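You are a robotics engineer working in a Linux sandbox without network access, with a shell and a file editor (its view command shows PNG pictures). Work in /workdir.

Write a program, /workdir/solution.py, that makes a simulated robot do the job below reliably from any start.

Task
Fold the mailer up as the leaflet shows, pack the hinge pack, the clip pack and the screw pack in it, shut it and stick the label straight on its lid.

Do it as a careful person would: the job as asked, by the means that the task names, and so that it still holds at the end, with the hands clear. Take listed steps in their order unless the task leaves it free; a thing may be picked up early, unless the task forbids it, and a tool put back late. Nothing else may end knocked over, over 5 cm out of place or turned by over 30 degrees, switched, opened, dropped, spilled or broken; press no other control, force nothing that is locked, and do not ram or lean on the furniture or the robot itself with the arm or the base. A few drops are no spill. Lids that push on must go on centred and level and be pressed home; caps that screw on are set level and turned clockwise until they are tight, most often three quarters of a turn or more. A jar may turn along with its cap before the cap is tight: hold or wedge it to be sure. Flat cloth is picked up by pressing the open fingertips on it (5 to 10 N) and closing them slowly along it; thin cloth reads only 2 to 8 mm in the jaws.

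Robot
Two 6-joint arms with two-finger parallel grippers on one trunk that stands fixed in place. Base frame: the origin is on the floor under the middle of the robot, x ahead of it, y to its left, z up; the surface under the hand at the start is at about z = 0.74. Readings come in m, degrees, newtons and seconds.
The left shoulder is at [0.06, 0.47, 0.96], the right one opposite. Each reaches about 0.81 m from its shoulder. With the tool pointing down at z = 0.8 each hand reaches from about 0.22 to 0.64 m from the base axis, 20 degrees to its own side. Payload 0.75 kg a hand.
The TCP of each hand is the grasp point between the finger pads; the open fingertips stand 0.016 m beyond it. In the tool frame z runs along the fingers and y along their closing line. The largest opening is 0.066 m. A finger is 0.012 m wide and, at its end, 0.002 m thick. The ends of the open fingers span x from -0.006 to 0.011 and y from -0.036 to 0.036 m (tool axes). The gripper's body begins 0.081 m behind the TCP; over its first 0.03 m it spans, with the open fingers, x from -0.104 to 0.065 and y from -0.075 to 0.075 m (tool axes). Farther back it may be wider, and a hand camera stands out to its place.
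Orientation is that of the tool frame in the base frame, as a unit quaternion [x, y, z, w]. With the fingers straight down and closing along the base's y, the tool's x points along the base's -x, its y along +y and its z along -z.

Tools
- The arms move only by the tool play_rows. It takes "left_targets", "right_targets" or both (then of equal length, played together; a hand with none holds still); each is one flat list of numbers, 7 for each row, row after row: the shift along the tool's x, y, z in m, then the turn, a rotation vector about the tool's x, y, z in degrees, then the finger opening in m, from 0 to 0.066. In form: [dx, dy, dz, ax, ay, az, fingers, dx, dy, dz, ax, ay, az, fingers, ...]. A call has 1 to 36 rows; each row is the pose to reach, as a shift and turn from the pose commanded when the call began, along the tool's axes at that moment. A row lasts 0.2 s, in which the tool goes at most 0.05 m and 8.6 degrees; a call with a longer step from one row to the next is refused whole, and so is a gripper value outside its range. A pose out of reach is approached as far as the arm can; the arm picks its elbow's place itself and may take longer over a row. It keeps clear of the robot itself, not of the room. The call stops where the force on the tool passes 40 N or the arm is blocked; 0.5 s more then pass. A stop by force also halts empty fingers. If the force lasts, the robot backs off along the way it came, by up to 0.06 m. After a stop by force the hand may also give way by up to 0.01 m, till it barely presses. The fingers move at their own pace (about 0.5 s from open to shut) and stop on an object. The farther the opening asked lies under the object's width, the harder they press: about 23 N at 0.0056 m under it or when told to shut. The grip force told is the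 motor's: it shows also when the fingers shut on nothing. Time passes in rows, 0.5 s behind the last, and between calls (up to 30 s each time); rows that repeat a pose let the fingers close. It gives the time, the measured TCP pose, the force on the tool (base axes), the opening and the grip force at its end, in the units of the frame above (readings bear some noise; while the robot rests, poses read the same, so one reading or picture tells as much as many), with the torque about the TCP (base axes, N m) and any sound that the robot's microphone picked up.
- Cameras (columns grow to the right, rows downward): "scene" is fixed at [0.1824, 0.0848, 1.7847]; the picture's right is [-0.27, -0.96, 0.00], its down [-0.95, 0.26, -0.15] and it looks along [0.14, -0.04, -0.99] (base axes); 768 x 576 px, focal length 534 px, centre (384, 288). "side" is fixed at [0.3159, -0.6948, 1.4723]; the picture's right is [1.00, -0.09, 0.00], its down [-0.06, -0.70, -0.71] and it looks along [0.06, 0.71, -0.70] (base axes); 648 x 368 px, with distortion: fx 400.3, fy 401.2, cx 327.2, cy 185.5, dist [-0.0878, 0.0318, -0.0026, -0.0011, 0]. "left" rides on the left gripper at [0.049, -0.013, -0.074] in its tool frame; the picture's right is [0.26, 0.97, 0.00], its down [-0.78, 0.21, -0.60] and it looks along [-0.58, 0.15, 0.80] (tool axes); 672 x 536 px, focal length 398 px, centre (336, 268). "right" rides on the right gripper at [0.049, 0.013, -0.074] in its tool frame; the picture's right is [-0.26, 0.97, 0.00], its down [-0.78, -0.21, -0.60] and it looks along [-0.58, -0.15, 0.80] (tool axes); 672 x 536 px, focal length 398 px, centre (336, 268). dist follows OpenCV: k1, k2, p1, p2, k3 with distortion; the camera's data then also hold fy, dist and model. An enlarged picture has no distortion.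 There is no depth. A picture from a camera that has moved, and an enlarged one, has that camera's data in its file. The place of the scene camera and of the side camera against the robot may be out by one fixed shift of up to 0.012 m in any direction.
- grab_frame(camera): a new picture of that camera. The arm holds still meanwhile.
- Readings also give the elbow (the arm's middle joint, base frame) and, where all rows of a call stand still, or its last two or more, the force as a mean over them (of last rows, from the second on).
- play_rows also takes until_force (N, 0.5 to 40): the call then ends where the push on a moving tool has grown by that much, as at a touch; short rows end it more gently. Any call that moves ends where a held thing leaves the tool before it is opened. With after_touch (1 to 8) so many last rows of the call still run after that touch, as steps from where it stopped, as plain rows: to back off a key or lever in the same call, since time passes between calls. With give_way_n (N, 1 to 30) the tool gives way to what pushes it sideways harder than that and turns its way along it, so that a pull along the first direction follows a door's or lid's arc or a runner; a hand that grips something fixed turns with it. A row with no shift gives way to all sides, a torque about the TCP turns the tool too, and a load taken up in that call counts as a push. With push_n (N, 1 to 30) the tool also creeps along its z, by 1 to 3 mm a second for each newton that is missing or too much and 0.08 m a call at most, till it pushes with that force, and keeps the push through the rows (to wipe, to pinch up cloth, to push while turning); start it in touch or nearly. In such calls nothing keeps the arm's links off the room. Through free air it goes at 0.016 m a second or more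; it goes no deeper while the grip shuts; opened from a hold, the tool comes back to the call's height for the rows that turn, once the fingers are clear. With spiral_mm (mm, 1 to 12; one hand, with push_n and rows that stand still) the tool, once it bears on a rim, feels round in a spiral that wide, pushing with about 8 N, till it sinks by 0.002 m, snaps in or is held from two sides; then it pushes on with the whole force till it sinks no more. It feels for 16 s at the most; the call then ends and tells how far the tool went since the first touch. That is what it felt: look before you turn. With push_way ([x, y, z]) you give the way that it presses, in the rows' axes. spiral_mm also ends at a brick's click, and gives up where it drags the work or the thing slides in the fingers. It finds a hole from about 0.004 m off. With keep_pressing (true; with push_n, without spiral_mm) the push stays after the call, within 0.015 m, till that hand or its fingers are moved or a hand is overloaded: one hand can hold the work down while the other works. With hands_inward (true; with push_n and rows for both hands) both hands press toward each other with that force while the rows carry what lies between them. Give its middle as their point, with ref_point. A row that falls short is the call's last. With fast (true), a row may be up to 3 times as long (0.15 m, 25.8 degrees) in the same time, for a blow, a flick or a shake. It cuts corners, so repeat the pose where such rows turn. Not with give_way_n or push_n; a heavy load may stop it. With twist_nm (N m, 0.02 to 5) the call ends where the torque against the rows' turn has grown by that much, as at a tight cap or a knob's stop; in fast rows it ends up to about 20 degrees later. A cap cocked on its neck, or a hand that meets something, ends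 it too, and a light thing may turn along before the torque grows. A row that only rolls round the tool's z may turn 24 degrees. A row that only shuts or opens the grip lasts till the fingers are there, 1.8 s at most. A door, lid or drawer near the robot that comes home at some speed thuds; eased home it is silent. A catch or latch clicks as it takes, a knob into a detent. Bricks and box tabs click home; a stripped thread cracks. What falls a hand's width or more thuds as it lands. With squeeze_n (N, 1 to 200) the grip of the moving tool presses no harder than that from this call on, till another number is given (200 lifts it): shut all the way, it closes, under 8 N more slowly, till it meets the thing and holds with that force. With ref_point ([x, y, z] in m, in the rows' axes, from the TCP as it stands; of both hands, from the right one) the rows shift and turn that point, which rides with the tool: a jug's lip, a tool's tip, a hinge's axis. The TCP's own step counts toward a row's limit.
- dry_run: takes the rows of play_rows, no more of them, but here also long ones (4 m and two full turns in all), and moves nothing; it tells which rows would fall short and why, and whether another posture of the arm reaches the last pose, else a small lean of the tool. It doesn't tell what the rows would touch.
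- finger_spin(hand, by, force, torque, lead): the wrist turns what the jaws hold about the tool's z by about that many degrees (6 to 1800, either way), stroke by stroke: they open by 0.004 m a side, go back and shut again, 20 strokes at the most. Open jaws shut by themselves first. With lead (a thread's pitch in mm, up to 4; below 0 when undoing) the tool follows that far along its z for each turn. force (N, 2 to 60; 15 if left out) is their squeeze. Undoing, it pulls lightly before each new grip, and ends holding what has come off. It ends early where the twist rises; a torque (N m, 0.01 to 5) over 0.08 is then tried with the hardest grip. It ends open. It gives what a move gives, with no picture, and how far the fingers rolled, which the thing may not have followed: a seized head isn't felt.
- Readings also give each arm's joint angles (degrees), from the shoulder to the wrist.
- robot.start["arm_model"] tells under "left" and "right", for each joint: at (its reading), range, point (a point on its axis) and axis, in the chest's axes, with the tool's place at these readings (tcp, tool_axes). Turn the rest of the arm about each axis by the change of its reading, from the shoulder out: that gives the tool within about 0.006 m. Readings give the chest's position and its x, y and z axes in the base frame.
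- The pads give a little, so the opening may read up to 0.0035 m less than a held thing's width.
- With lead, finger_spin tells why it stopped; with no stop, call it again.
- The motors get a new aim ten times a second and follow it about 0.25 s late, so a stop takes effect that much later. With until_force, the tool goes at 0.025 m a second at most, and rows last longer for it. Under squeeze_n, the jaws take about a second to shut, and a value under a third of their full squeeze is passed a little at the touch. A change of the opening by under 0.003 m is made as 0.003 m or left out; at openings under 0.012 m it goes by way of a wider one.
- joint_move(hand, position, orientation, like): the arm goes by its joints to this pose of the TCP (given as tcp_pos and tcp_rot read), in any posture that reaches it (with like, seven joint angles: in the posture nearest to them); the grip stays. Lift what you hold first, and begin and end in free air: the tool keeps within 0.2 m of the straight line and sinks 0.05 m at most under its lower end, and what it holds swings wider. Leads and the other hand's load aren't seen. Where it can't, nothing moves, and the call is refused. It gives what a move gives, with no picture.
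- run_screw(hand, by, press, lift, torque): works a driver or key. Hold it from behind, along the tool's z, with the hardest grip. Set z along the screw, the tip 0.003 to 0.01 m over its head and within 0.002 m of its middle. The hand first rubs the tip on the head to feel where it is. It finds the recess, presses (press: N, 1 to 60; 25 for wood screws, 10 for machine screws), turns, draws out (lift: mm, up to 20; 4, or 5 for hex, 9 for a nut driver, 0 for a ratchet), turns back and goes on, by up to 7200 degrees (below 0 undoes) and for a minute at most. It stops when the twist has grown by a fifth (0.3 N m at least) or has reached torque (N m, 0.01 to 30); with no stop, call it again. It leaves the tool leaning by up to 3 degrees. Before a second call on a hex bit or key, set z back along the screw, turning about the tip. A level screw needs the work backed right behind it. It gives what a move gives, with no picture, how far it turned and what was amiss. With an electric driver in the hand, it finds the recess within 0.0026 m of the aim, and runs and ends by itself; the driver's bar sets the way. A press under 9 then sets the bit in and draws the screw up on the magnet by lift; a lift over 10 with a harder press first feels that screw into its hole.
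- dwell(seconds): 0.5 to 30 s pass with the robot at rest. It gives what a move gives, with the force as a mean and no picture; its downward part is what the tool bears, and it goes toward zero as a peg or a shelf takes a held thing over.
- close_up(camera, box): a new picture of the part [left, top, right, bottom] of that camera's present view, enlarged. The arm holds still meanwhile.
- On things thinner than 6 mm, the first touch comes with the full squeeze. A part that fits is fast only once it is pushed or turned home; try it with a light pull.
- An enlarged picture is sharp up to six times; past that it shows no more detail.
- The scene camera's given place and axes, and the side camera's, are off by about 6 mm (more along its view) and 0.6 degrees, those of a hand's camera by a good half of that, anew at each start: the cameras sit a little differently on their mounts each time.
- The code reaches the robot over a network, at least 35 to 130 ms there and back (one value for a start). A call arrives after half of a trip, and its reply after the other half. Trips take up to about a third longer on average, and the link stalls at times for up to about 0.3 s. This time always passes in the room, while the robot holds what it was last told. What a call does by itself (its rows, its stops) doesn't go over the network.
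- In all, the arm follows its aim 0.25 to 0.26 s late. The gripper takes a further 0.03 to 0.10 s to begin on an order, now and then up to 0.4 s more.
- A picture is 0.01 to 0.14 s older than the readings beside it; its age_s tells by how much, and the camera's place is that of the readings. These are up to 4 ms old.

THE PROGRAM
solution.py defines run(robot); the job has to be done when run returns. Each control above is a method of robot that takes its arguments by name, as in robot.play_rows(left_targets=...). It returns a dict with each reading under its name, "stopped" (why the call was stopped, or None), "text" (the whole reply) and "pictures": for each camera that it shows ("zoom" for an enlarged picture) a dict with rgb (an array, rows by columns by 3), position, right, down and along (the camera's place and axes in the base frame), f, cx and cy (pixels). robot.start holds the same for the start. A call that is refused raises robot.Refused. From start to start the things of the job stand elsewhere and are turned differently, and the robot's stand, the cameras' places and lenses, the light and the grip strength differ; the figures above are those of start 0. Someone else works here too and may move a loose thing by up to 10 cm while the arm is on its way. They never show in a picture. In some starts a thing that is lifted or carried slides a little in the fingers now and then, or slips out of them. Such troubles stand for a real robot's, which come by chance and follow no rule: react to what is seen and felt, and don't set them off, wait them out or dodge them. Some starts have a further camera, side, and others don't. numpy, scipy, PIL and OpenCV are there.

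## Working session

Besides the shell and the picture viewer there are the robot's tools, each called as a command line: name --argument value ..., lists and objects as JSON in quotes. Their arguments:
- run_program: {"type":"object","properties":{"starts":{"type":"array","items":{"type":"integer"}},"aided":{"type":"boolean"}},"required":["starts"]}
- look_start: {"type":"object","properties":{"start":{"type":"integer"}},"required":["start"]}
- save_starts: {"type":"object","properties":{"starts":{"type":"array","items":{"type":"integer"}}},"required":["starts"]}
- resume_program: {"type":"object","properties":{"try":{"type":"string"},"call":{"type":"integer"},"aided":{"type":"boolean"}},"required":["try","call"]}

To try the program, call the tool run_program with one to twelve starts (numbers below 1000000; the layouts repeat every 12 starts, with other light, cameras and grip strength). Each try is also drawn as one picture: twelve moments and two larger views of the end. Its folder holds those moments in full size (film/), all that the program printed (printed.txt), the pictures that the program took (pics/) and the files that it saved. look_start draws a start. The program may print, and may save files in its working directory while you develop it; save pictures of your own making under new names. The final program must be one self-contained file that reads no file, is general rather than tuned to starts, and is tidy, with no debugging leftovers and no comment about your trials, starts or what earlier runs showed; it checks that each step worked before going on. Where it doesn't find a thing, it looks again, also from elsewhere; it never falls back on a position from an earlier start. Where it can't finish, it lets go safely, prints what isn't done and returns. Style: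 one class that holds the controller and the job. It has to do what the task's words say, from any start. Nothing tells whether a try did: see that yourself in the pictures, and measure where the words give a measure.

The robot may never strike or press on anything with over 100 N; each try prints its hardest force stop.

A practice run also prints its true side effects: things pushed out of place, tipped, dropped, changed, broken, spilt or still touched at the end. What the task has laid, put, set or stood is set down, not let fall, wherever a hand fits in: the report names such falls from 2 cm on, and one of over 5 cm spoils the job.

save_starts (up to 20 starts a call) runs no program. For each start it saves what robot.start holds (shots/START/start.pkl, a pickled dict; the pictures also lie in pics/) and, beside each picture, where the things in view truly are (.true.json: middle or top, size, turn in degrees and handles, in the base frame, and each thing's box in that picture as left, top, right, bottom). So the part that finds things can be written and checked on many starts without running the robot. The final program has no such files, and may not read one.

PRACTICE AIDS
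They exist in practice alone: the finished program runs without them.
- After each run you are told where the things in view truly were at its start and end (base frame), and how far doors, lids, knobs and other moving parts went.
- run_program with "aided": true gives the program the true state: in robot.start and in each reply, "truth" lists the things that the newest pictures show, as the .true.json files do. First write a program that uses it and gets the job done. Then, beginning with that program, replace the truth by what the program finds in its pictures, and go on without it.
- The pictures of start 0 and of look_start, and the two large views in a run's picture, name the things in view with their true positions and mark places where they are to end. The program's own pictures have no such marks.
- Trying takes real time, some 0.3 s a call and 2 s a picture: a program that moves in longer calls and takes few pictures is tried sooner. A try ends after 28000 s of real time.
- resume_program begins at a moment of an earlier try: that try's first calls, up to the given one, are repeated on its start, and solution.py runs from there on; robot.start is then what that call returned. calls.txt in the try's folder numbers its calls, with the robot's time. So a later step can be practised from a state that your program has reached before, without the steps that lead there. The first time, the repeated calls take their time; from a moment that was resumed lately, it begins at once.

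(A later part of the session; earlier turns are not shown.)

```bash
cd /workdir; ls; ls runs 2>/dev/null | tail -15; wc -l src/*.py
```

```text
__pycache__
b.sh
dev
flt.sh
lr.sh
mk.sh
pic.sh
pics
r.sh
runs
seg.sh
shots
sm.sh
solution.py
src
start0
tmp
130_start97
130_start98
130_start99
131_start167
131_start168
131_start169
131_start170
131_start171
131_start172
131_start173
131_start174
131_start175
131_start176
131_start177
131_start178
   360 src/a_head.py
   280 src/b_ctl.py
   223 src/c_cal.py
   178 src/c_see.py
   141 src/d_place.py
   139 src/dev.py
   251 src/e_fold.py
   200 src/f_pack.py
   111 src/g_shut.py
   144 src/h_label.py
    70 src/i_job.py
    16 src/z_run.py
  2113 total
```

```bash
cd /workdir; cat src/a_head.py
```

```text
"""Fold a roll-end mailer, pack three packs in it, shut it and label it."""
import re
from contextlib import suppress
from itertools import product

import cv2
import numpy as np
from scipy.ndimage import map_coordinates
from scipy.optimize import least_squares
from scipy.spatial.transform import Rotation

A = np.array
HANDS = ("left", "right")
SIDE = {"left": -1, "right": 1}     # the end of the mailer (sign of its x) that a hand serves
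OTHER = {"left": "right", "right": "left"}

# Lengths are in mm and angles in degrees. The mailer's frame has its origin on the table
# under the middle of the floor, x along the long side and y towards the lid.
TABLE = 740.0
TIP = A([1.5, 0, 16])               # middle of the finger ends, in the tool frame
JOINT_MIN = A([-175, -104, 2, -175, -105, -175.0])
JOINT_MAX = A([175, 70, 178, 175, 126, 175.0])
STIFFNESS = A([43, 265, 227, 10.4, 37, 10.4])   # N m per radian
# How far out an arm may be: its joint zeros, its shoulder, the seat of its fingers and its camera's mount.
ARM_SPREAD = A([1, 0.7, 0.7, 3, 3, 4, 5, 5, 3, 2.5, 2.5, 2.5, 0.4, 0.4, 0.1, 4, 4, 4, 1, 1, 1])
# A finger: half its width and its thickness at the end, and the slopes of its four faces.
FINGER = (4.92, 2.02, 0.09, 0.425, 0.35, 0.2)
# A hand as boxes, from its fingertips: three stretches of the shut fingers, rail, the two cameras, body.
HAND_BOXES = A([((-10, -9, -20), (8, 9, 0)), ((-20, -20, -50), (14, 20, -20)), ((-30, -36, -97), (20, 36, -50)),
                ((-35, -76, -125), (20, 76, -97)), ((30, -24, -112), (64, 24, -82)),
                ((-115, -22, -160), (-40, 22, -97)), ((-38, -32, -250), (38, 32, -125))])
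HAND = A([point for box in HAND_BOXES
          for point in product(*(np.linspace(a, b, 2 + (b - a) // 20) for a, b in zip(*box)))])
# What stands round the work place: the edge of the robot's stand and the leaflet.
ROOM = A([(180, y, 833) for y in range(-600, 600, 15)]
         + [(615 + 0.45 * z, y, TABLE + z) for y in range(-300, 300, 20) for z in range(0, 260, 20)])
# Azimuth, pitch, roll and place of the right hand for calibration; the left hand mirrors them.
SURVEY = [(230, 80, 0, 160, 140, 70), (200, 50, 0, -40, 100, 110), (110, 60, -120, 180, -20, 150),
          (160, 80, 30, 160, -60, 80), (160, 40, 150, 220, -20, 150), (220, 40, 150, 140, 20, 150),
          (140, 50, 120, -80, 160, 110), (110, 50, 0, 40, 20, 110)]
UP = A([0, 0, 1.0])
SET = 0.6                           # the share of a fold that a crease keeps when it is held a while
# Where the middle of the mailer's floor is brought: while it is flat, for its left end, for the rest, for the label.
HOME, LEFT_WORK, RIGHT_WORK, LABEL_WORK = A([(338, -15.0), (386, -15), (380, 40), (394, 40)])
# Each pack: its strongest colour and by how much at least, its size, and its place on the mailer's floor.
PACKS = {"hinge pack": (2, 0.18, (70, 42, 17), (46, 6)), "clip pack": (1, 0.16, (70, 36, 17), (-49, 6)),
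         "screw pack": (0, 0.43, (55, 36, 17), (-3, 6))}
# Where no pack may lie, as middle and half size: where the mailer is folded, and where the left hand goes low.
WORK_AREAS = A([((430, 0), (140, 234)), ((385, 0), (50, 288))])
CUBE = A(list(product((-0.5, 0.5), (-0.5, 0.5), (0, 1))))
PACK_TOP = A(list(product(np.linspace(-0.5, 0.5, 6), np.linspace(-0.5, 0.5, 4), [1])))
# Points round the label with their outward normals; the height of its feeder; its place on the lid.
LABEL_RIM, LABEL_OUT = A([((side * 30, y, 0), (side, 0, 0)) for side in (-1, 1) for y in range(-39, 40, 3)]
                         + [((x, end * 42.5, 0), (0, end, 0)) for end in (-1, 1)
                            for x in range(-27, 28, 3)]).swapaxes(0, 1)
FEEDER_HEIGHT = 75
LABEL_PLACE = A([20, 2, 56.5])


def turn(axis, angle):
    c, s = np.cos(np.radians(angle)), np.sin(np.radians(angle))
    return A({"x": [[1, 0, 0], [0, c, -s], [0, s, c]], "y": [[c, 0, s], [0, 1, 0], [-s, 0, c]],
              "z": [[c, -s, 0], [s, c, 0], [0, 0, 1]]}[axis])


def rotation(vector):
    return Rotation.from_rotvec(vector, degrees=True).as_matrix()


def rotvec(matrix):
    return Rotation.from_matrix(matrix).as_rotvec(degrees=True)


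def norm(v):
    return np.linalg.norm(v, axis=-1)


def unit(v):
    return v / (norm(v)[..., None] + 1e-9)


def wrap(angle, period=360):
    return (angle + period / 2) % period - period / 2


def chain(hand, q):
    """Joint axes, joint points, fingertip place and tool axes for six joint angles."""
    m = SIDE[hand]
    shoulder = A([60, -470.0 * m, 960])
    r0 = turn("z", m * q[0])
    r1 = r0 @ turn("y", q[1])
    r2 = r1 @ turn("y", q[2])
    r3 = r2 @ turn("z", m * q[3])
    tool = r3 @ turn("y", q[4]) @ turn("z", m * q[5])
    elbow = shoulder + r1 @ A([60, 0, 300.0])
    wrist = elbow + 300 * r2[:, 2]
    axes = A([[0, 0, m], r0[:, 1], r0[:, 1], m * r2[:, 2], r3[:, 1], m * tool[:, 2]])
    return axes, A([shoulder, shoulder, elbow, wrist, wrist, wrist]), wrist + tool @ (TIP + [0, 0, 200]), tool


def forward(hand, q):
    return chain(hand, q)[2:]


def inverse(hand, place, tool, bent=1):
    """The joint angles that put the fingertips there, with the wrist bent down (1) or up (-1), or None."""
    m = SIDE[hand]
    w = place - tool @ (TIP + [0, 0, 200]) - [60, -470.0 * m, 960]
    upper, out = np.hypot(60, 300), np.hypot(w[0], w[1])
    c = (w @ w - upper ** 2 - 300 ** 2) / (600 * upper)
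    if abs(c) > 1:
        return None
    bend, kink = np.arccos(c), np.arctan2(60, 300)
    lean = np.arctan2(out, w[2]) - np.arctan2(300 * np.sin(bend), upper + 300 * np.cos(bend))
    q0, q1, q2 = np.degrees([np.arctan2(w[1], w[0]), lean - kink, bend + kink])
    r = (turn("z", q0) @ turn("y", q1 + q2)).T @ tool
    q3, q5 = np.degrees([np.arctan2(bent * r[1, 2], bent * r[0, 2]), np.arctan2(bent * r[2, 1], -bent * r[2, 0])])
    q = A([m * q0, q1, q2, m * q3, bent * np.degrees(np.arccos(np.clip(r[2, 2], -1, 1))), m * q5])
    return q if (q >= JOINT_MIN).all() and (q <= JOINT_MAX).all() else None


def yielding(hand, q, force):
    """Per joint: how far it yields to gravity and to the tool's push, and its friction band."""
    axes, points, tip, tool = chain(hand, q)
    shoulder, elbow, wrist = points[1:4]
    masses = [(1, 0.8, shoulder + 0.7 * (elbow - shoulder)), (2, 0.55, elbow + 0.6 * (wrist - elbow)),
              (4, 0.15, wrist + 45 * tool[:, 2]), (5, 0.59, wrist + tool @ A([-27, 0, 111]))]
    load = np.zeros(6)
    for last, mass, centre in masses:
        load[:last + 1] += (axes * np.cross(centre - points, [0, 0, -0.00981 * mass])).sum(1)[:last + 1]
    push = (axes * np.cross(tip - points, force / 1000)).sum(1)
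    sag = A([0, 0.175, 0.183, 0.35, 0.22, 0]) * load
    band = A([0.27, 0.155, 0.122, 0.17, 0.17, 0.29]) + A([0, 0.091, 0.112, 0, 0, 0]) * abs(load)
    return sag - np.degrees(push / STIFFNESS), band


def pointing(azimuth, pitch, roll=0):
    """Tool axes that point at that azimuth and so far below level; at roll 0 the jaws close level."""
    return turn("z", azimuth) @ turn("y", 90 + pitch) @ turn("z", roll)


def clearance(points, place, tool, opening=0, laden=False):
    """How far a hand in this pose, with a pack in it if it is laden, stays from the nearest of these points."""
    points = (points - place) @ tool
    wider = np.outer([1, 1, 1, 0, 0, 0, 0], [0, opening / 2, 0])
    wider[0] += laden * A([28, 0, 12])
    beyond = np.maximum(HAND_BOXES[:, 0] - wider - points[:, None], points[:, None] - HAND_BOXES[:, 1] - wider)
    return norm(beyond.clip(0)).min()


def posed(hand, place, azimuth, pitch, roll=0):
    """A place and tool axes given for the right hand, mirrored if it is the left one."""
    m = SIDE[hand]
    return A(place, float) * [m, 1, 1], pointing(90 + m * (azimuth - 90), pitch, m * roll)


# The die-cut blank: half its outline, and the slots in its floor.
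HALF = [(0, -98), (6, -99.5), (10, -104), (11.5, -109), (95.5, -109), (95.5, -107.3), (119.5, -105.5),
        (145, -91.5), (145, -60.5), (140.5, -56.5), (98, -56.5), (98, -54), (104, -55.3), (153.3, -55.3),
        (153.3, -51.8), (160.5, -51.5), (212.7, -48.5), (212.7, -39), (215.7, -36.5), (215.7, -20),
        (212.7, -17.5), (212.7, 17.5), (215.7, 20), (215.7, 36.5), (212.7, 39), (212.7, 48.5), (160.5, 51.5),
        (153.3, 51.8), (153.3, 55.3), (104, 55.3), (98, 54), (98, 56.5), (140.5, 56.5), (145, 60.5), (145, 91.5),
        (119.5, 105.5), (95.5, 107.3), (95.5, 109), (87.5, 109), (87.5, 111), (99, 114), (108, 120.5),
        (116.5, 130), (126, 143), (132.7, 155), (132.7, 190.5), (87.5, 206), (87.5, 213), (82, 213), (82, 238),
        (80.5, 246), (75.5, 253.5), (68.5, 258.5), (60, 260.5), (0, 260.5)]
OUTLINE = A(HALF + [(-x, y) for x, y in HALF[-2:0:-1]])
SLOTS = [A([(x - 2.2, y - 11), (x - 2.2, y + 11), (x + 2.2, y + 11), (x + 2.2, y - 11)])
         for x in (-91.3, 91.3) for y in (-28, 28)]


# The panels of the right half: parent, a point of the crease, the way outward from it, and the outline.
SHAPES = {
    "floor": (None, (0, 0), (0, 0), [(98, -54), (98, 54)]),
    "front": ("floor", (0, -54), (0, -1), [(0, -98), (6, -99.5), (11.5, -109), (95.5, -109), (95.5, -54)]),
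    "back": ("floor", (0, 54), (0, 1), [(95.5, 54), (95.5, 109)]),
    "lid": ("back", (0, 109), (0, 1), [(87.5, 109), (87.5, 213)]),
    "tuck": ("lid", (0, 213), (0, 1), [(82, 213), (82, 238), (80.5, 246), (75.5, 253.5), (68.5, 258.5), (60, 260.5)]),
    "front ear": ("front", (95.5, 0), (1, 0), [(95.5, -107.3), (119.5, -105.5), (145, -91.5), (145, -60.5),
                                               (140.5, -56.5), (95.5, -56.5)]),
    "back ear": ("back", (95.5, 0), (1, 0), [(95.5, 56.5), (140.5, 56.5), (145, 60.5), (145, 91.5), (119.5, 105.5),
                                             (95.5, 107.3)]),
    "wing": ("lid", (87.5, 0), (1, 0), [(87.5, 111), (99, 114), (108, 120.5), (116.5, 130), (126, 143), (132.7, 155),
                                        (132.7, 190.5), (87.5, 206)]),
    "outer": ("floor", (98, 0), (1, 0), [(98, -55), (153.3, -55.3), (153.3, 55.3), (98, 55)]),
    "top": ("outer", (153.3, 0), (1, 0), [(153.3, -51.8), (160.3, -51.5), (160.3, 51.5), (153.3, 51.8)]),
    "inner": ("top", (160.3, 0), (1, 0), [(160.3, -51.5), (212.7, -48.5), (212.7, 48.5), (160.3, 51.5)]),
}


def flat_panels():
    """Each panel's parent, hinge point, way outward and outline; side panels go by (name, side)."""
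    found = {}
    for name, (parent, point, outward, outline) in SHAPES.items():
        for side in ((-1, 1) if outward[0] else (0,)):
            key, flip = ((name, side), [side, 1]) if side else (name, [1, 1])
            shape = A(outline) * flip if side else np.vstack([outline, A(outline)[::-1] * [-1, 1]])
            hinge = np.r_[A(point) * flip, 1.5]
            found[key] = (parent if parent in found else (parent, side), hinge, A(outward) * flip, shape)
    return found


def depth_in(shape, point):
    """How far a point lies inside a polygon; outside it is below zero."""
    return cv2.pointPolygonTest(shape.astype(np.float32), tuple(point), True)


def dots(shape, pitch):
    """Points that cover a polygon."""
    low, high = shape.min(0), shape.max(0)
    grid = product(*(np.linspace(a, b, 2 + int((b - a) / pitch)) for a, b in zip(low, high)))
    return A([*shape, *(p for p in grid if depth_in(shape, p) > -1)])


PANELS = flat_panels()
# The cut edges of each panel, as pairs of points in the middle of the card's thickness.
CUTS = {key: A([[(*a, 1.5), (*b, 1.5)] for a, b in zip(shape, np.roll(shape, -1, 0))
                if norm(b - a) > 4 and depth_in(OUTLINE, (a + b) / 2) < 1.5]).reshape(-1, 2, 3)
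        for key, (*_, shape) in PANELS.items()}
DOTS = {key: dots(shape, 12) for key, (*_, shape) in PANELS.items()}
# Points round each panel: the panel's number, the place on the flat blank and the way along the rim.
RIM_PANEL, RIM, RIM_ALONG = map(A, zip(*(
    (k, [*point, 1.5], [*unit(b - a), 0]) for k, (*_, shape) in enumerate(PANELS.values())
    for a, b in zip(shape, np.roll(shape, -1, 0)) for point in np.linspace(a, b, 1 + round(norm(b - a) / 5))[1:-1])))
# How the outer wall, top and inner wall of a side may stand, from flat to locked.
SIDE_STATES = [(0, 0, 0), (0, 0, 25), (0, 20, 10), (20, 30, 10), (35, 38, 15), (50, 38, 10), (50, 42, 20), (50, 46, 40),
               (50, 46, 65), (65, 50, 20), (65, 50, 60), (90, 90, 90)]
# How lid and tuck flap may stand once the flap is creased, from upright to shut.
LID_STATES = [{"lid": lid, "tuck": 64 if lid < 66 else 88} for lid in range(0, 91, 3)]


def side_folds(side, angles):
    return {(name, side): float(angle) for name, angle in zip(("outer", "top", "inner"), angles)}


def panels(folds):
    """Axes, shift and flat outline of each panel for these crease angles."""
    found = {}
    for key, (parent, hinge, outward, shape) in PANELS.items():
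        axes, shift = found.get(parent, (np.eye(3), np.zeros(3)))[:2]
        fold = turn("y", -outward[0] * folds.get(key, 0)) if outward[0] else turn("x", outward[1] * folds.get(key, 0))
        found[key] = (axes @ fold, shift + axes @ (hinge - fold @ hinge), shape)
    return found


def spot(folds, panel, x, y, z=1.5):
    """Where a point of the flat blank comes to lie."""
    axes, shift, _ = panels(folds)[panel]
    return axes @ [x, y, z] + shift


# Strokes of the right hand that fold a panel; the left hand mirrors them. Each row: the crease's angle; the
# point that the finger touches, as on the flat blank; azimuth, pitch and roll of the hand; its opening; its push.
PAGE = [(0, 104, 180, 9.7, 180, 36, 90, 66, 0), (10, 104.5, 179, 16, 173, 24, 72, 66, 0.8),
        (20, 105, 178, 18.5, 171, 16, 60, 66, 1.1), (50, 105, 178, 18.5, 172, 16, 35, 66, 1.1),
        (90, 105, 178, 18.5, 168, 16, 10, 66, 1.1)]
BACK = [(40, 80, 185, 3, 187, 8, 45, 0, 1), (70, 80, 185, 5, 200, 10, 30, 0, 1), (90, 80, 185, 5, 205, 15, 20, 0, 1),
        (130, 80, 185, 6, 203, 35, 0, 0, 1), (170, 80, 185, 7, 198, 55, 0, 0, 1)]
BACK_LOW = [(70, 70, 122, -3, 207, 27, 40, 0, 1.7), (95, 70, 122, -2.5, 217, 33, 40, 0, 1.7),
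            (125, 70, 122, -2, 226, 36, 40, 0, 1.7), (152, 70, 122, -1.5, 226, 38, 40, 0, 1.9)]
BACK_HOLD = posed("right", (166, -4, 5), 163, 52)       # on a slant the wrist rolls till both fingers bear
FRONT = [(20, -25, -97, -14.5, 135, 76, 135, 66, 2.3), (50, -25, -92, -7, 135, 76, 135, 66, 2.3),
         (75, -25, -91, 0, 135, 76, 135, 66, 2.8), (90, -25, -92, 0, 132, 72, 126, 66, 3.2),
         (125, -25, -93, 0, 130, 64, 112, 66, 3.2), (160, -25, -94, 0, 130, 62, 106, 66, 3.4)]
EARS = {"front ear": [(0, 133, -81, -3, 178, 42, 120, 0, 0.9), (45, 133, -81, -2.5, 170, 41, 120, 0, 0.9),
                      (90, 133, -81, -2.5, 169, 40, 112, 0, 0.9), (120, 133, -81, -2.5, 175, 41, 100, 0, 0.9),
                      (150, 133, -81, -2.5, 184, 42, 110, 0, 0.9)],
        "back ear": [(0, 133, 81, -3, 202, 47, 100, 0, 0.9), (45, 133, 81, -2.5, 188, 40, 100, 0, 0.9),
                     (90, 133, 81, -2.5, 172, 39, 80, 0, 0.9), (150, 133, 81, -2.5, 157, 39, 80, 0, 0.9)]}
WING = [(0, 121, 148, -3, 208, 22, -90, 0, 2.1), (30, 121, 148, -2.5, 200, 22, -90, 0, 2.1),
        (90, 121, 148, -2.5, 180, 22, -90, 0, 1.8), (145, 121, 149, -2.5, 160, 22, -90, 0, 1.5),
        (170, 121, 150, -2.5, 149, 22, -90, 0, 1.4)]
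NUDGE = {"back": BACK_LOW, "front": [(0, 76, -100, -3, 90, 75, 0, 0, 0.6)]}
# A side is pushed just beyond its inner crease, so that the two creases below take the fold.
OUTER = [(0, 197, -12, 1, 192, 36, -90, 66, 0), (35, 170, -12, 0, 192, 36, -90, 66, 1.1),
         (90, 170, -12, -0.5, 192, 36, -90, 66, 1.7)]
TOP = [(0, 170, -12, -0.5, 192, 36, -90, 66, 2.5), (15, 170, -12, -0.5, 192, 36, -90, 66, 4.2),
       (90, 170, -12, -1.5, 192, 40, -90, 66, 4.2)]
# Strokes that roll a side, in the plane across its creases. Each row: x and z of the upper finger; pitch and
# opening of the hand; the push along x and z. ROLL_HIGH leads into ROLL; so does ROLL_LOW, for an inner wall
# that has been turned over before.
ROLL_HIGH = [(152, 100, 69, 46, 0, 0), (140, 67, 69, 46, 0, 0), (128, 67, 69, 46, -0.5, 0),
             (105, 72, 69, 46, -1.2, -0.3), (80, 69, 69, 46, -1.2, -0.8)]
ROLL_LOW = [(100, 120, 69, 66, 0, 0), (78, 64, 69, 66, 0, 0), (60, 65, 69, 66, -1.5, 0), (44, 68, 69, 66, -2.5, 0)]
ROLL = [(56, 65, 69, 46, -2.5, -1), (63, 57, 76, 37, -2.5, -2.5), (69, 51, 82, 30, -2.5, -4),
        (70, 44, 86, 29, -2, -4), (70, 30, 88, 29, -1.5, -4), (70, 12, 89, 29, -0.5, -4), (71, 12, 89, 28, 0, 0)]
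PINCH = [(x, 12, 89, opening, 0, 0) for x, opening in ((78, 21), (83, 16), (87, 12), (89, 9), (89, 6))]
# The stroke that shuts the lid, with the far finger on the lid and the near one on the tuck flap. Each row: the
# lid's angle; y of the far finger, as on the flat blank; pitch and opening of the hand; the push along y and z.
TIP_LID = [(-7, 198, 97, 66, 0, 0), (15, 198, 97, 66, -1.3, -0.4), (40, 198, 97, 66, -1, -1.2),
           (60, 198, 95, 66, -0.7, -2), (78, 198, 90, 66, -0.3, -2.5)]
STRADDLE = [(60, 198, 95, 66, -0.3, -0.6), (38, 200, 99, 66, 0, 0), (32, 184, 103, 66, 0, 0),
            (46, 176, 102, 66, -0.2, -0.3)]
PRESS_LID = [(74, 176, 66, 41, 0.3, -6), (79, 176, 80, 41, 0, -7), (82, 176, 82, 58, 0, -5), (90, 176, 82, 58, 0, -14)]


def blank_edges():
    """Points on the blank's plain edges, their outward normals, and which of them belong to slots."""
    points, normals, slot = [], [], []
    for k, polygon in enumerate([OUTLINE] + SLOTS):
        for a, b in zip(polygon, np.roll(polygon, -1, 0)):
            length, (x, y) = norm(b - a), abs(a + b) / 2
            if length < 8 or x > 214 or (97 < x < 146 and 53 < y < 58):
                continue
            t = (b - a) / length
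            for u in np.linspace(2, length - 2, max(2, int(length / 4))):
                points.append([*(a + t * u), 3])
                normals.append([t[1], -t[0], 0])
                slot.append(k > 0)
    return A(points), A(normals), A(slot)


EDGE, EDGE_OUT, EDGE_SLOT = blank_edges()


class View:
    """A picture with its pinhole camera: axes (right, down, along as columns) and place."""

    def __init__(self, picture, cast=1):
        self.rgb, self.hand, self.cast = picture["rgb"], None, cast
        self.f, self.centre = picture["f"], A([picture["cx"], picture["cy"]])
        u, _, v = np.linalg.svd(np.c_[picture["right"], picture["down"], picture["along"]])
        self.axes, self.place = u @ v, 1000 * A(picture["position"], float)
        self.soft = cv2.GaussianBlur(self.rgb.astype(np.float32), (0, 0), 0.7) / cast

    def pixel(self, points):
        q = (points - self.place) @ self.axes
        return self.centre + self.f * q[..., :2] / np.maximum(q[..., 2:], 1.0)

    def point(self, pixels, height):
        """Where the rays through these pixels meet a level plane."""
        ray = np.concatenate([(pixels - self.centre) / self.f, np.ones_like(pixels[..., :1])], -1) @ self.axes.T
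        return self.place + ray * (height - self.place[2]) / ray[..., 2:]

    def holds(self, pixels, margin=4):
        return ((pixels > margin) & (pixels < A(self.rgb.shape[1::-1]) - margin)).all(-1)

    def edges(self, image, points, along, outward, reach, hidden=None, ridge=False):
        """Seeks the sharpest fall of `image` across each edge point, or its ridge, within `reach` pixels.

        Gives the pixels found, the edge normals in the picture and the size of the fall."""
        at = self.pixel(points)
        t = self.pixel(points + along) - at
        n = np.c_[t[:, 1], -t[:, 0]] / (norm(t)[:, None] + 1e-9)
        n *= np.sign(((self.pixel(points + outward) - at) * n).sum(1))[:, None]
        steps = np.arange(-reach - 2, reach + 2.01, 0.5)
        where = (at[:, None] + n[:, None] * steps[:, None] - 0.5).transpose(2, 0, 1)[::-1]
        value = map_coordinates(image, where, order=1, mode="nearest")
        fall, steps = value[:, 2:-2] if ridge else value[:, :-4] - value[:, 4:], steps[2:-2]
        if hidden is not None:
            fall *= map_coordinates(hidden, where, order=0, mode="nearest")[:, 2:-2] == 0
        j = np.argmax(fall[:, 1:-1] * (1 - 0.3 * (steps[1:-1] / (reach + 1)) ** 2), 1) + 1
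        before, peak, after = (fall[np.arange(len(j)), j + k] for k in (-1, 0, 1))
        shift = steps[j] + 0.5 * np.clip((before - after) / (2 * (before - 2 * peak + after) - 1e-9), -1, 1)
        return at + n * shift[:, None], n, peak * (self.holds(at) & (abs(shift) < reach))


class Trouble(Exception):
    """A step could not be done."""
```

```bash
cd /workdir; cat src/e_fold.py
```

```text
    # ------------------------------------------------------------------ ways of folding
    def give(self, h, way):
        """How many mm the fingertips yield to each newton along that way."""
        axes, points, tip, _ = chain(h, self.goal[h])
        levers = np.cross(axes, tip - points) @ turn("z", self.yaw) @ way
        return (levers ** 2 / STIFFNESS).sum() / 1000

    def swing(self, h, stops, within=1.5, most=5):
        """Follows stops along a flap's arc, then pushes on along it till the fingertips are at the last one."""
        self.go(h, *stops, step=10)
        way, push, more = unit(stops[-1][0] - stops[-2][0]), self.push[h], 0
        for _ in range(5):
            short = -self.lag(h) @ way
            if abs(short) < within or not -1.5 < more < most:
                break
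            more = np.clip(more + 0.8 * short / self.give(h, way), -1.5, most)
            print('  more', round(short, 1), round(more, 1))
            self.go(h, (None, None, None, push + more * way), (None,))

    def stroke(self, h, panel, keys, angle, push=1):
        """The stop of a stroke at that angle of the panel's crease."""
        keys = A(keys, float)
        x, y, z, azimuth, pitch, roll, opening, force = (np.interp(angle, keys[:, 0], column) for column in keys.T[1:])
        point, tool = posed(h, (x, y, z), azimuth, pitch, roll)
        axes, shift, _ = panels({**self.folds, panel: angle})[panel]
        across = tool[:, 1] * np.sign(tool[2, 1])
        return axes @ point + shift + opening / 2 * across, tool, opening, push * force * axes[:, 2]

    def fold(self, h, panel, keys, start, end, step=5):
        """Takes a panel from its rest to that angle, holds it while the crease sets and lets it spring back."""
        self.swing(h, [self.stroke(h, panel, keys, a, np.clip((a - start) / 30, 0, 1))
                       for a in np.linspace(start, end, 2 + int((end - start) / step))])
        self.call("dwell", seconds=9)
        self.show('held', h); self.ang()
        rest = SET * end
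        self.go(h, *[self.stroke(h, panel, keys, a, max(0, a - rest) / (end - rest))
                     for a in np.arange(end, rest - 15, -8)], step=15)
        self.folds[panel] = rest
        if panel in ("front", "back") and end > 140:        # the flat ears were bent back on the side walls
            self.folds.update({(panel + " ear", side): -20.0 for side in (-1, 1)})

    def push_over(self, h, panel, keys, end, lead, step=5):
        """Folds a panel with shut fingers that come up behind it from `lead` away."""
        start = self.folds[panel] - 4
        place, tool, _, push = self.stroke(h, panel, keys, start)
        place = place - lead * unit(push)
        self.fly(**{h: (place - 70 * tool[:, 2], tool, 0)})
        self.go(h, (place,), step=20)
        self.settle(h, within=2.5)
        self.fold(h, panel, keys, start, end, step)
        self.back_off(h, 70)

    def crank(self, h, edge, tool, radius, angle, force, lift, aside=0):
        """Lifts a flat flap by its edge: the lower pad is pushed against it and takes it along on its arc.

        Tells how much higher than planned the pad got."""
        across = tool[:, 1] * np.sign(tool[2, 1])
        edge, inward = edge + 33 * across, unit(across * [1, 1, 0])
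        self.fly(**{h: (edge - 9 * inward + 30 * UP, tool, 66)})
        self.go(h, (edge - 9 * inward + 6 * UP,), step=13)
        self.settle(h, within=1.2)
        self.go(h, (edge - 8 * inward,), (None, None, None, -4 * UP), step=3)
        foot = edge + self.lag(h)[2] * UP
        self.go(h, *[(foot - 8 * (1 - u) * inward, None, None, 3 * u * inward - 1.5 * UP)
                     for u in (0.25, 0.5, 0.75, 1)])
        if self.lag(h) @ inward < -3:       # the tip has stuck on the table
            self.go(h, (foot + UP, None, None, 2 * inward), (None,), (foot,))
        self.go(h, (None, None, None, 3 * inward - 5 * UP), (None,))
        self.go(h, (None, None, None, force * (inward + aside) - 4 * UP), (None, None, None, force * (inward + aside)))
        met, top, stops = self.lag(h) @ inward, np.radians(angle), []
        if met > 9:
            raise Trouble("the finger missed a flap's edge")
        for a in np.r_[1.5 / radius, np.linspace(3 / radius, top, int(radius * top / 2.5))]:
            radial, along = np.cos(a) * inward - np.sin(a) * UP, np.cos(a) * UP + np.sin(a) * inward
            stops.append((foot + (max(met, 0) + radius) * inward - radius * radial, None, None,
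                          force * min(1, 1.75 - 1.2 * a / top) * (radial + aside) + lift * min(4 * a, 1) * along))
        self.swing(h, stops, within=3, most=2.5)
        print('crank', force, (foot - edge)[2].round(1), round(met, 1), self.lag(h))
        beyond = self.lag(h)[2]
        self.go(h, (None, None, None, 0 * UP), (self.aim(h)[0] * UP + (edge - 9 * inward) * [1, 1, 0],), step=15)
        return beyond

    def slip_under(self, h, place, tool, length):
        """Feels for the table and takes the lower finger that far inward under a raised edge, to that place."""
        start = place + [length * SIDE[h], 0, 0]
        self.fly(**{h: (start + [7 * SIDE[h], 0, 21], tool, 66)})
        self.go(h, (start + 7 * UP,), step=15)
        self.settle(h, within=1.5)
        self.go(h, (start,), (None, None, None, -3 * UP), step=4)
        clear = (self.lag(h)[2] + 2) * UP       # a tip that rubs on the table digs in
        self.go(h, (start + clear, None, None, 0 * UP), (place + clear, None, None, [-SIDE[h], 0, 0]), step=4)

    def back_off(self, h, length=60):
        """Draws a hand back along its fingers."""
        place, tool = self.aim(h)
        self.go(h, (None, None, None, 0 * UP), (place - length * tool[:, 2],))

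    # ------------------------------------------------------------------ the walls
    def lift_back(self, attempt):
        """Gets a finger under the left wing and turns lid and back wall up like a page."""
        if attempt == 2 or not self.folds["wing", -1]:
            self.press(22, right=(A([70, 180, 3.0]), pointing(170, 60)))
            beyond = self.crank("left", *posed("left", (132.7, 180, 0), 180, 82, 90), 45, 34, 4.5, 1.3)
            self.folds["wing", -1] = 14
            self.release("right")
            if beyond > 5.5:        # a wing that keeps too much of its fold would be in the side wall's way
                place, tool = posed("left", (120, 175, 6), 180, 80)
                self.fly(left=(place + 45 * UP, tool, 0))
                self.go("left", (place + 18 * UP,), (place, None, None, -2 * UP), *[(None,)] * 20, step=6)
                self.ang('flattened')
                self.release("left")
        self.press(22, right=(A([25, -16, 6.0]), pointing(110, 55), 66))
        self.ang('cranked', 'left')
        place, tool = self.stroke("left", "back", PAGE, 0)[:2]
        self.slip_under("left", place + [-3, 0, -9], tool, 26)
        self.ang('under', 'left')
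        self.fold("left", "back", PAGE, 0, 88)
        self.back_off("left")
        self.release("right")

    def crease_back(self, attempt):
        """Pushes the raised lid over from behind, so that the back wall is left standing."""
        self.press(22 - attempt, right=(*BACK_HOLD, 66))
        if self.folds["back"] < 66:
            self.push_over("left", "back", BACK, 128, 7)
        self.push_over("left", "back", BACK_LOW, 151 + 2 * min(attempt, 2), 8)
        self.release("right")

    def raise_front(self):
        """Lifts the front wall by its edge if it lies flat, and pushes it over so that it is left standing."""
        self.press(22, right=(A([71, 22, 3.0]), pointing(174, 45, 93)))
        if self.folds["front"] < 15:
            self.crank("left", *posed("left", (-57, -109, 0), 90, 79, 90), 55, 45, 6.5, 2.4, A([0.1, 0, 0]))
            self.folds["front"] = 22
            self.ang('cranked')
        start = max(24, self.folds["front"] - 7)
        place, tool = self.stroke("left", "front", FRONT, start)[:2]
        self.fly(left=(place + [0, -13, 45], tool, 66))
        self.go("left", (place + [0, -13, 0],), step=15)
        self.settle("left")
        self.go("left", (place,), step=5)
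        self.fold("left", "front", FRONT, start, 152 + 4 * (start > 66))
        self.go("left", (self.aim("left")[0] + [0, -5, 50],))
        self.release("right", up=15)

    def ears_in(self, h):
        upright = min(self.folds["front"], self.folds["back"]) > 84
        return upright and all(self.folds[name, SIDE[h]] > 72 for name in EARS)

    def fold_ears(self, h, attempt):
        """Pushes the ears of one end in, low down where their walls give least, and sets the walls upright again."""
        for name in EARS:
            ear = name, SIDE[h]
            if self.folds[ear] <= 72:
                self.push_over(h, ear, EARS[name], 149 + 4 * attempt, 10 if self.folds[ear] > 10 else 24, 8)
        for wall in NUDGE:
            if not self.locked or self.folds[wall] <= 84:
                self.nudge(h, wall)

    def nudge(self, h, wall):
        """Pushes a wall upright again; folding an ear leans it outward."""
        stops = [self.stroke(h, wall, NUDGE[wall], angle, 0.5) for angle in range(62, 101, 4)]
        place, tool = stops[0][:2]
        self.fly(**{h: (place - 60 * tool[:, 2], tool, 0)})
        self.go(h, *stops, (None,), (None,), step=15)
        self.show('nudged', h); self.ang()
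        self.go(h, *[(*stop[:3], 0 * UP) for stop in stops[-3::-2]], step=15)
        self.back_off(h)

    def side_stops(self, h, keys):
        """The stops of a stroke across a side's creases."""
        stops = []
        for x, z, pitch, opening, push_x, push_z in keys:
            place, tool = posed(h, (x, -17, z), 180, pitch, -90)
            tool = turn("x", 5) @ tool
            stops.append((place + opening / 2 * tool[:, 1] * np.sign(SIDE[h] * tool[0, 1]), tool, opening,
                          A([SIDE[h] * push_x, 0, push_z])))
        return stops

    def clear_of_feeder(self, start, place, tool):
        """The first place for the mailer, from there leftward, where the right hand in that pose clears the feeder."""
        for where in start + np.outer(range(0, 81, 10), [0, 1]):
            if clearance((self.room - [*where, self.table]) @ turn("z", -90), place, tool, 66) > 24:
                break
        print('aside', where)
        return where

    def raise_side(self, h, attempt):
        """Gets a finger under a side, stands it up and turns its top over the ears, so that both creases are set."""
        outer, top, inner = side_folds(SIDE[h], SIDE_STATES[0])
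        if self.folds[outer] + self.folds[top] + self.folds[inner] < 22:
            self.crank(h, *posed(h, (212.7, -8, 0), 180, 82, -90), 59, 45, 4 + min(attempt, 2) / 2, 1.1)
        self.ang('cranked')
        self.slip_under(h, *self.stroke(h, outer, OUTER, 0)[:2], 30)
        self.ang('under')
        self.go(h, *[self.stroke(h, outer, OUTER, angle) for angle in range(5, 91, 5)])
        self.ang('upright')
        self.folds[outer] = 90
        for angles in ((0, 12, 24, 36), (46, 56, 66, 76, 86)):
            self.swing(h, [self.stroke(h, top, TOP, angle) for angle in angles])
            self.ang('top')
        self.call("dwell", seconds=5)
        self.go(h, *[self.stroke(h, top, TOP, angle, 0) for angle in (70, 45)])
        self.go(h, (self.aim(h)[0] + [20 * SIDE[h], 0, 50],), step=15)
        self.folds.update(side_folds(SIDE[h], (50, 42, 18)))

    def roll_side(self, h, again):
        """Turns the inner wall over and down, and pinches it to the outer wall till its tabs are over the slots."""
        tip = spot(self.folds, ("inner", SIDE[h]), 212.7 * SIDE[h], 0)
        stops = self.side_stops(h, (ROLL_LOW if again and tip[2] < 78 and abs(tip[0]) < 100 else ROLL_HIGH) + ROLL)
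        print('tip', tip)
        self.fly(**{h: stops[0][:3]})
        self.go(h, *stops[1:-4], step=7)
        self.ang('rolled')
        self.go(h, *stops[-4:], step=4)
        self.ang('down')
        for stop in self.side_stops(h, PINCH):
            self.go(h, stop, (None,), squeeze_n=20)
        self.ang('pinched')
        self.go(h, (None, None, 0), (None,), squeeze_n=5)
        self.go(h, (None, None, 0, -16 * UP), *[(None,)] * 5)
        self.ang('pushed')
        self.go(h, (None, None, None, 0 * UP), (None,), (None, None, 30), (None,), (self.aim(h)[0] + 70 * UP,))
        self.folds.update({(name, SIDE[h]): 90.0 for name in ("front ear", "back ear", "outer", "top", "inner")})

    def lock_side(self, h, force):
        """Presses on a rolled wall so that its tabs click into the floor."""
        place, tool = posed(h, (93, -14, 60), 180, 80, -90)
        self.fly(**{h: (place + 22 * UP, turn("x", 5) @ tool, 0)})
        self.go(h, (place + 10 * UP,))
        self.settle(h, within=1.2)
        self.go(h, (place,), (place - 2 * UP, None, None, -force * UP), *[(None,)] * 4, step=4)
        self.ang('locked')
        self.release(h, up=60)

    def close_side(self, h, attempt):
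        """Rolls a raised side over the ears and locks it; if its two tabs weren't heard, it is pressed once more."""
        standing = self.folds["outer", SIDE[h]] > 80
        self.locked.discard(SIDE[h])
        if not standing:
            self.clicks = 0
            for wall in () if self.locked else NUDGE:
                self.nudge(h, wall)
            self.roll_side(h, attempt > 0)
        self.lock_side(h, 20 if standing else 15)
        print('clicks', self.clicks)
        if standing or self.clicks >= 2:
            self.locked.add(SIDE[h])
            self.press_top(h)       # this takes the tabs all the way into their slots
            self.ang('seated')
            self.release(h)
```

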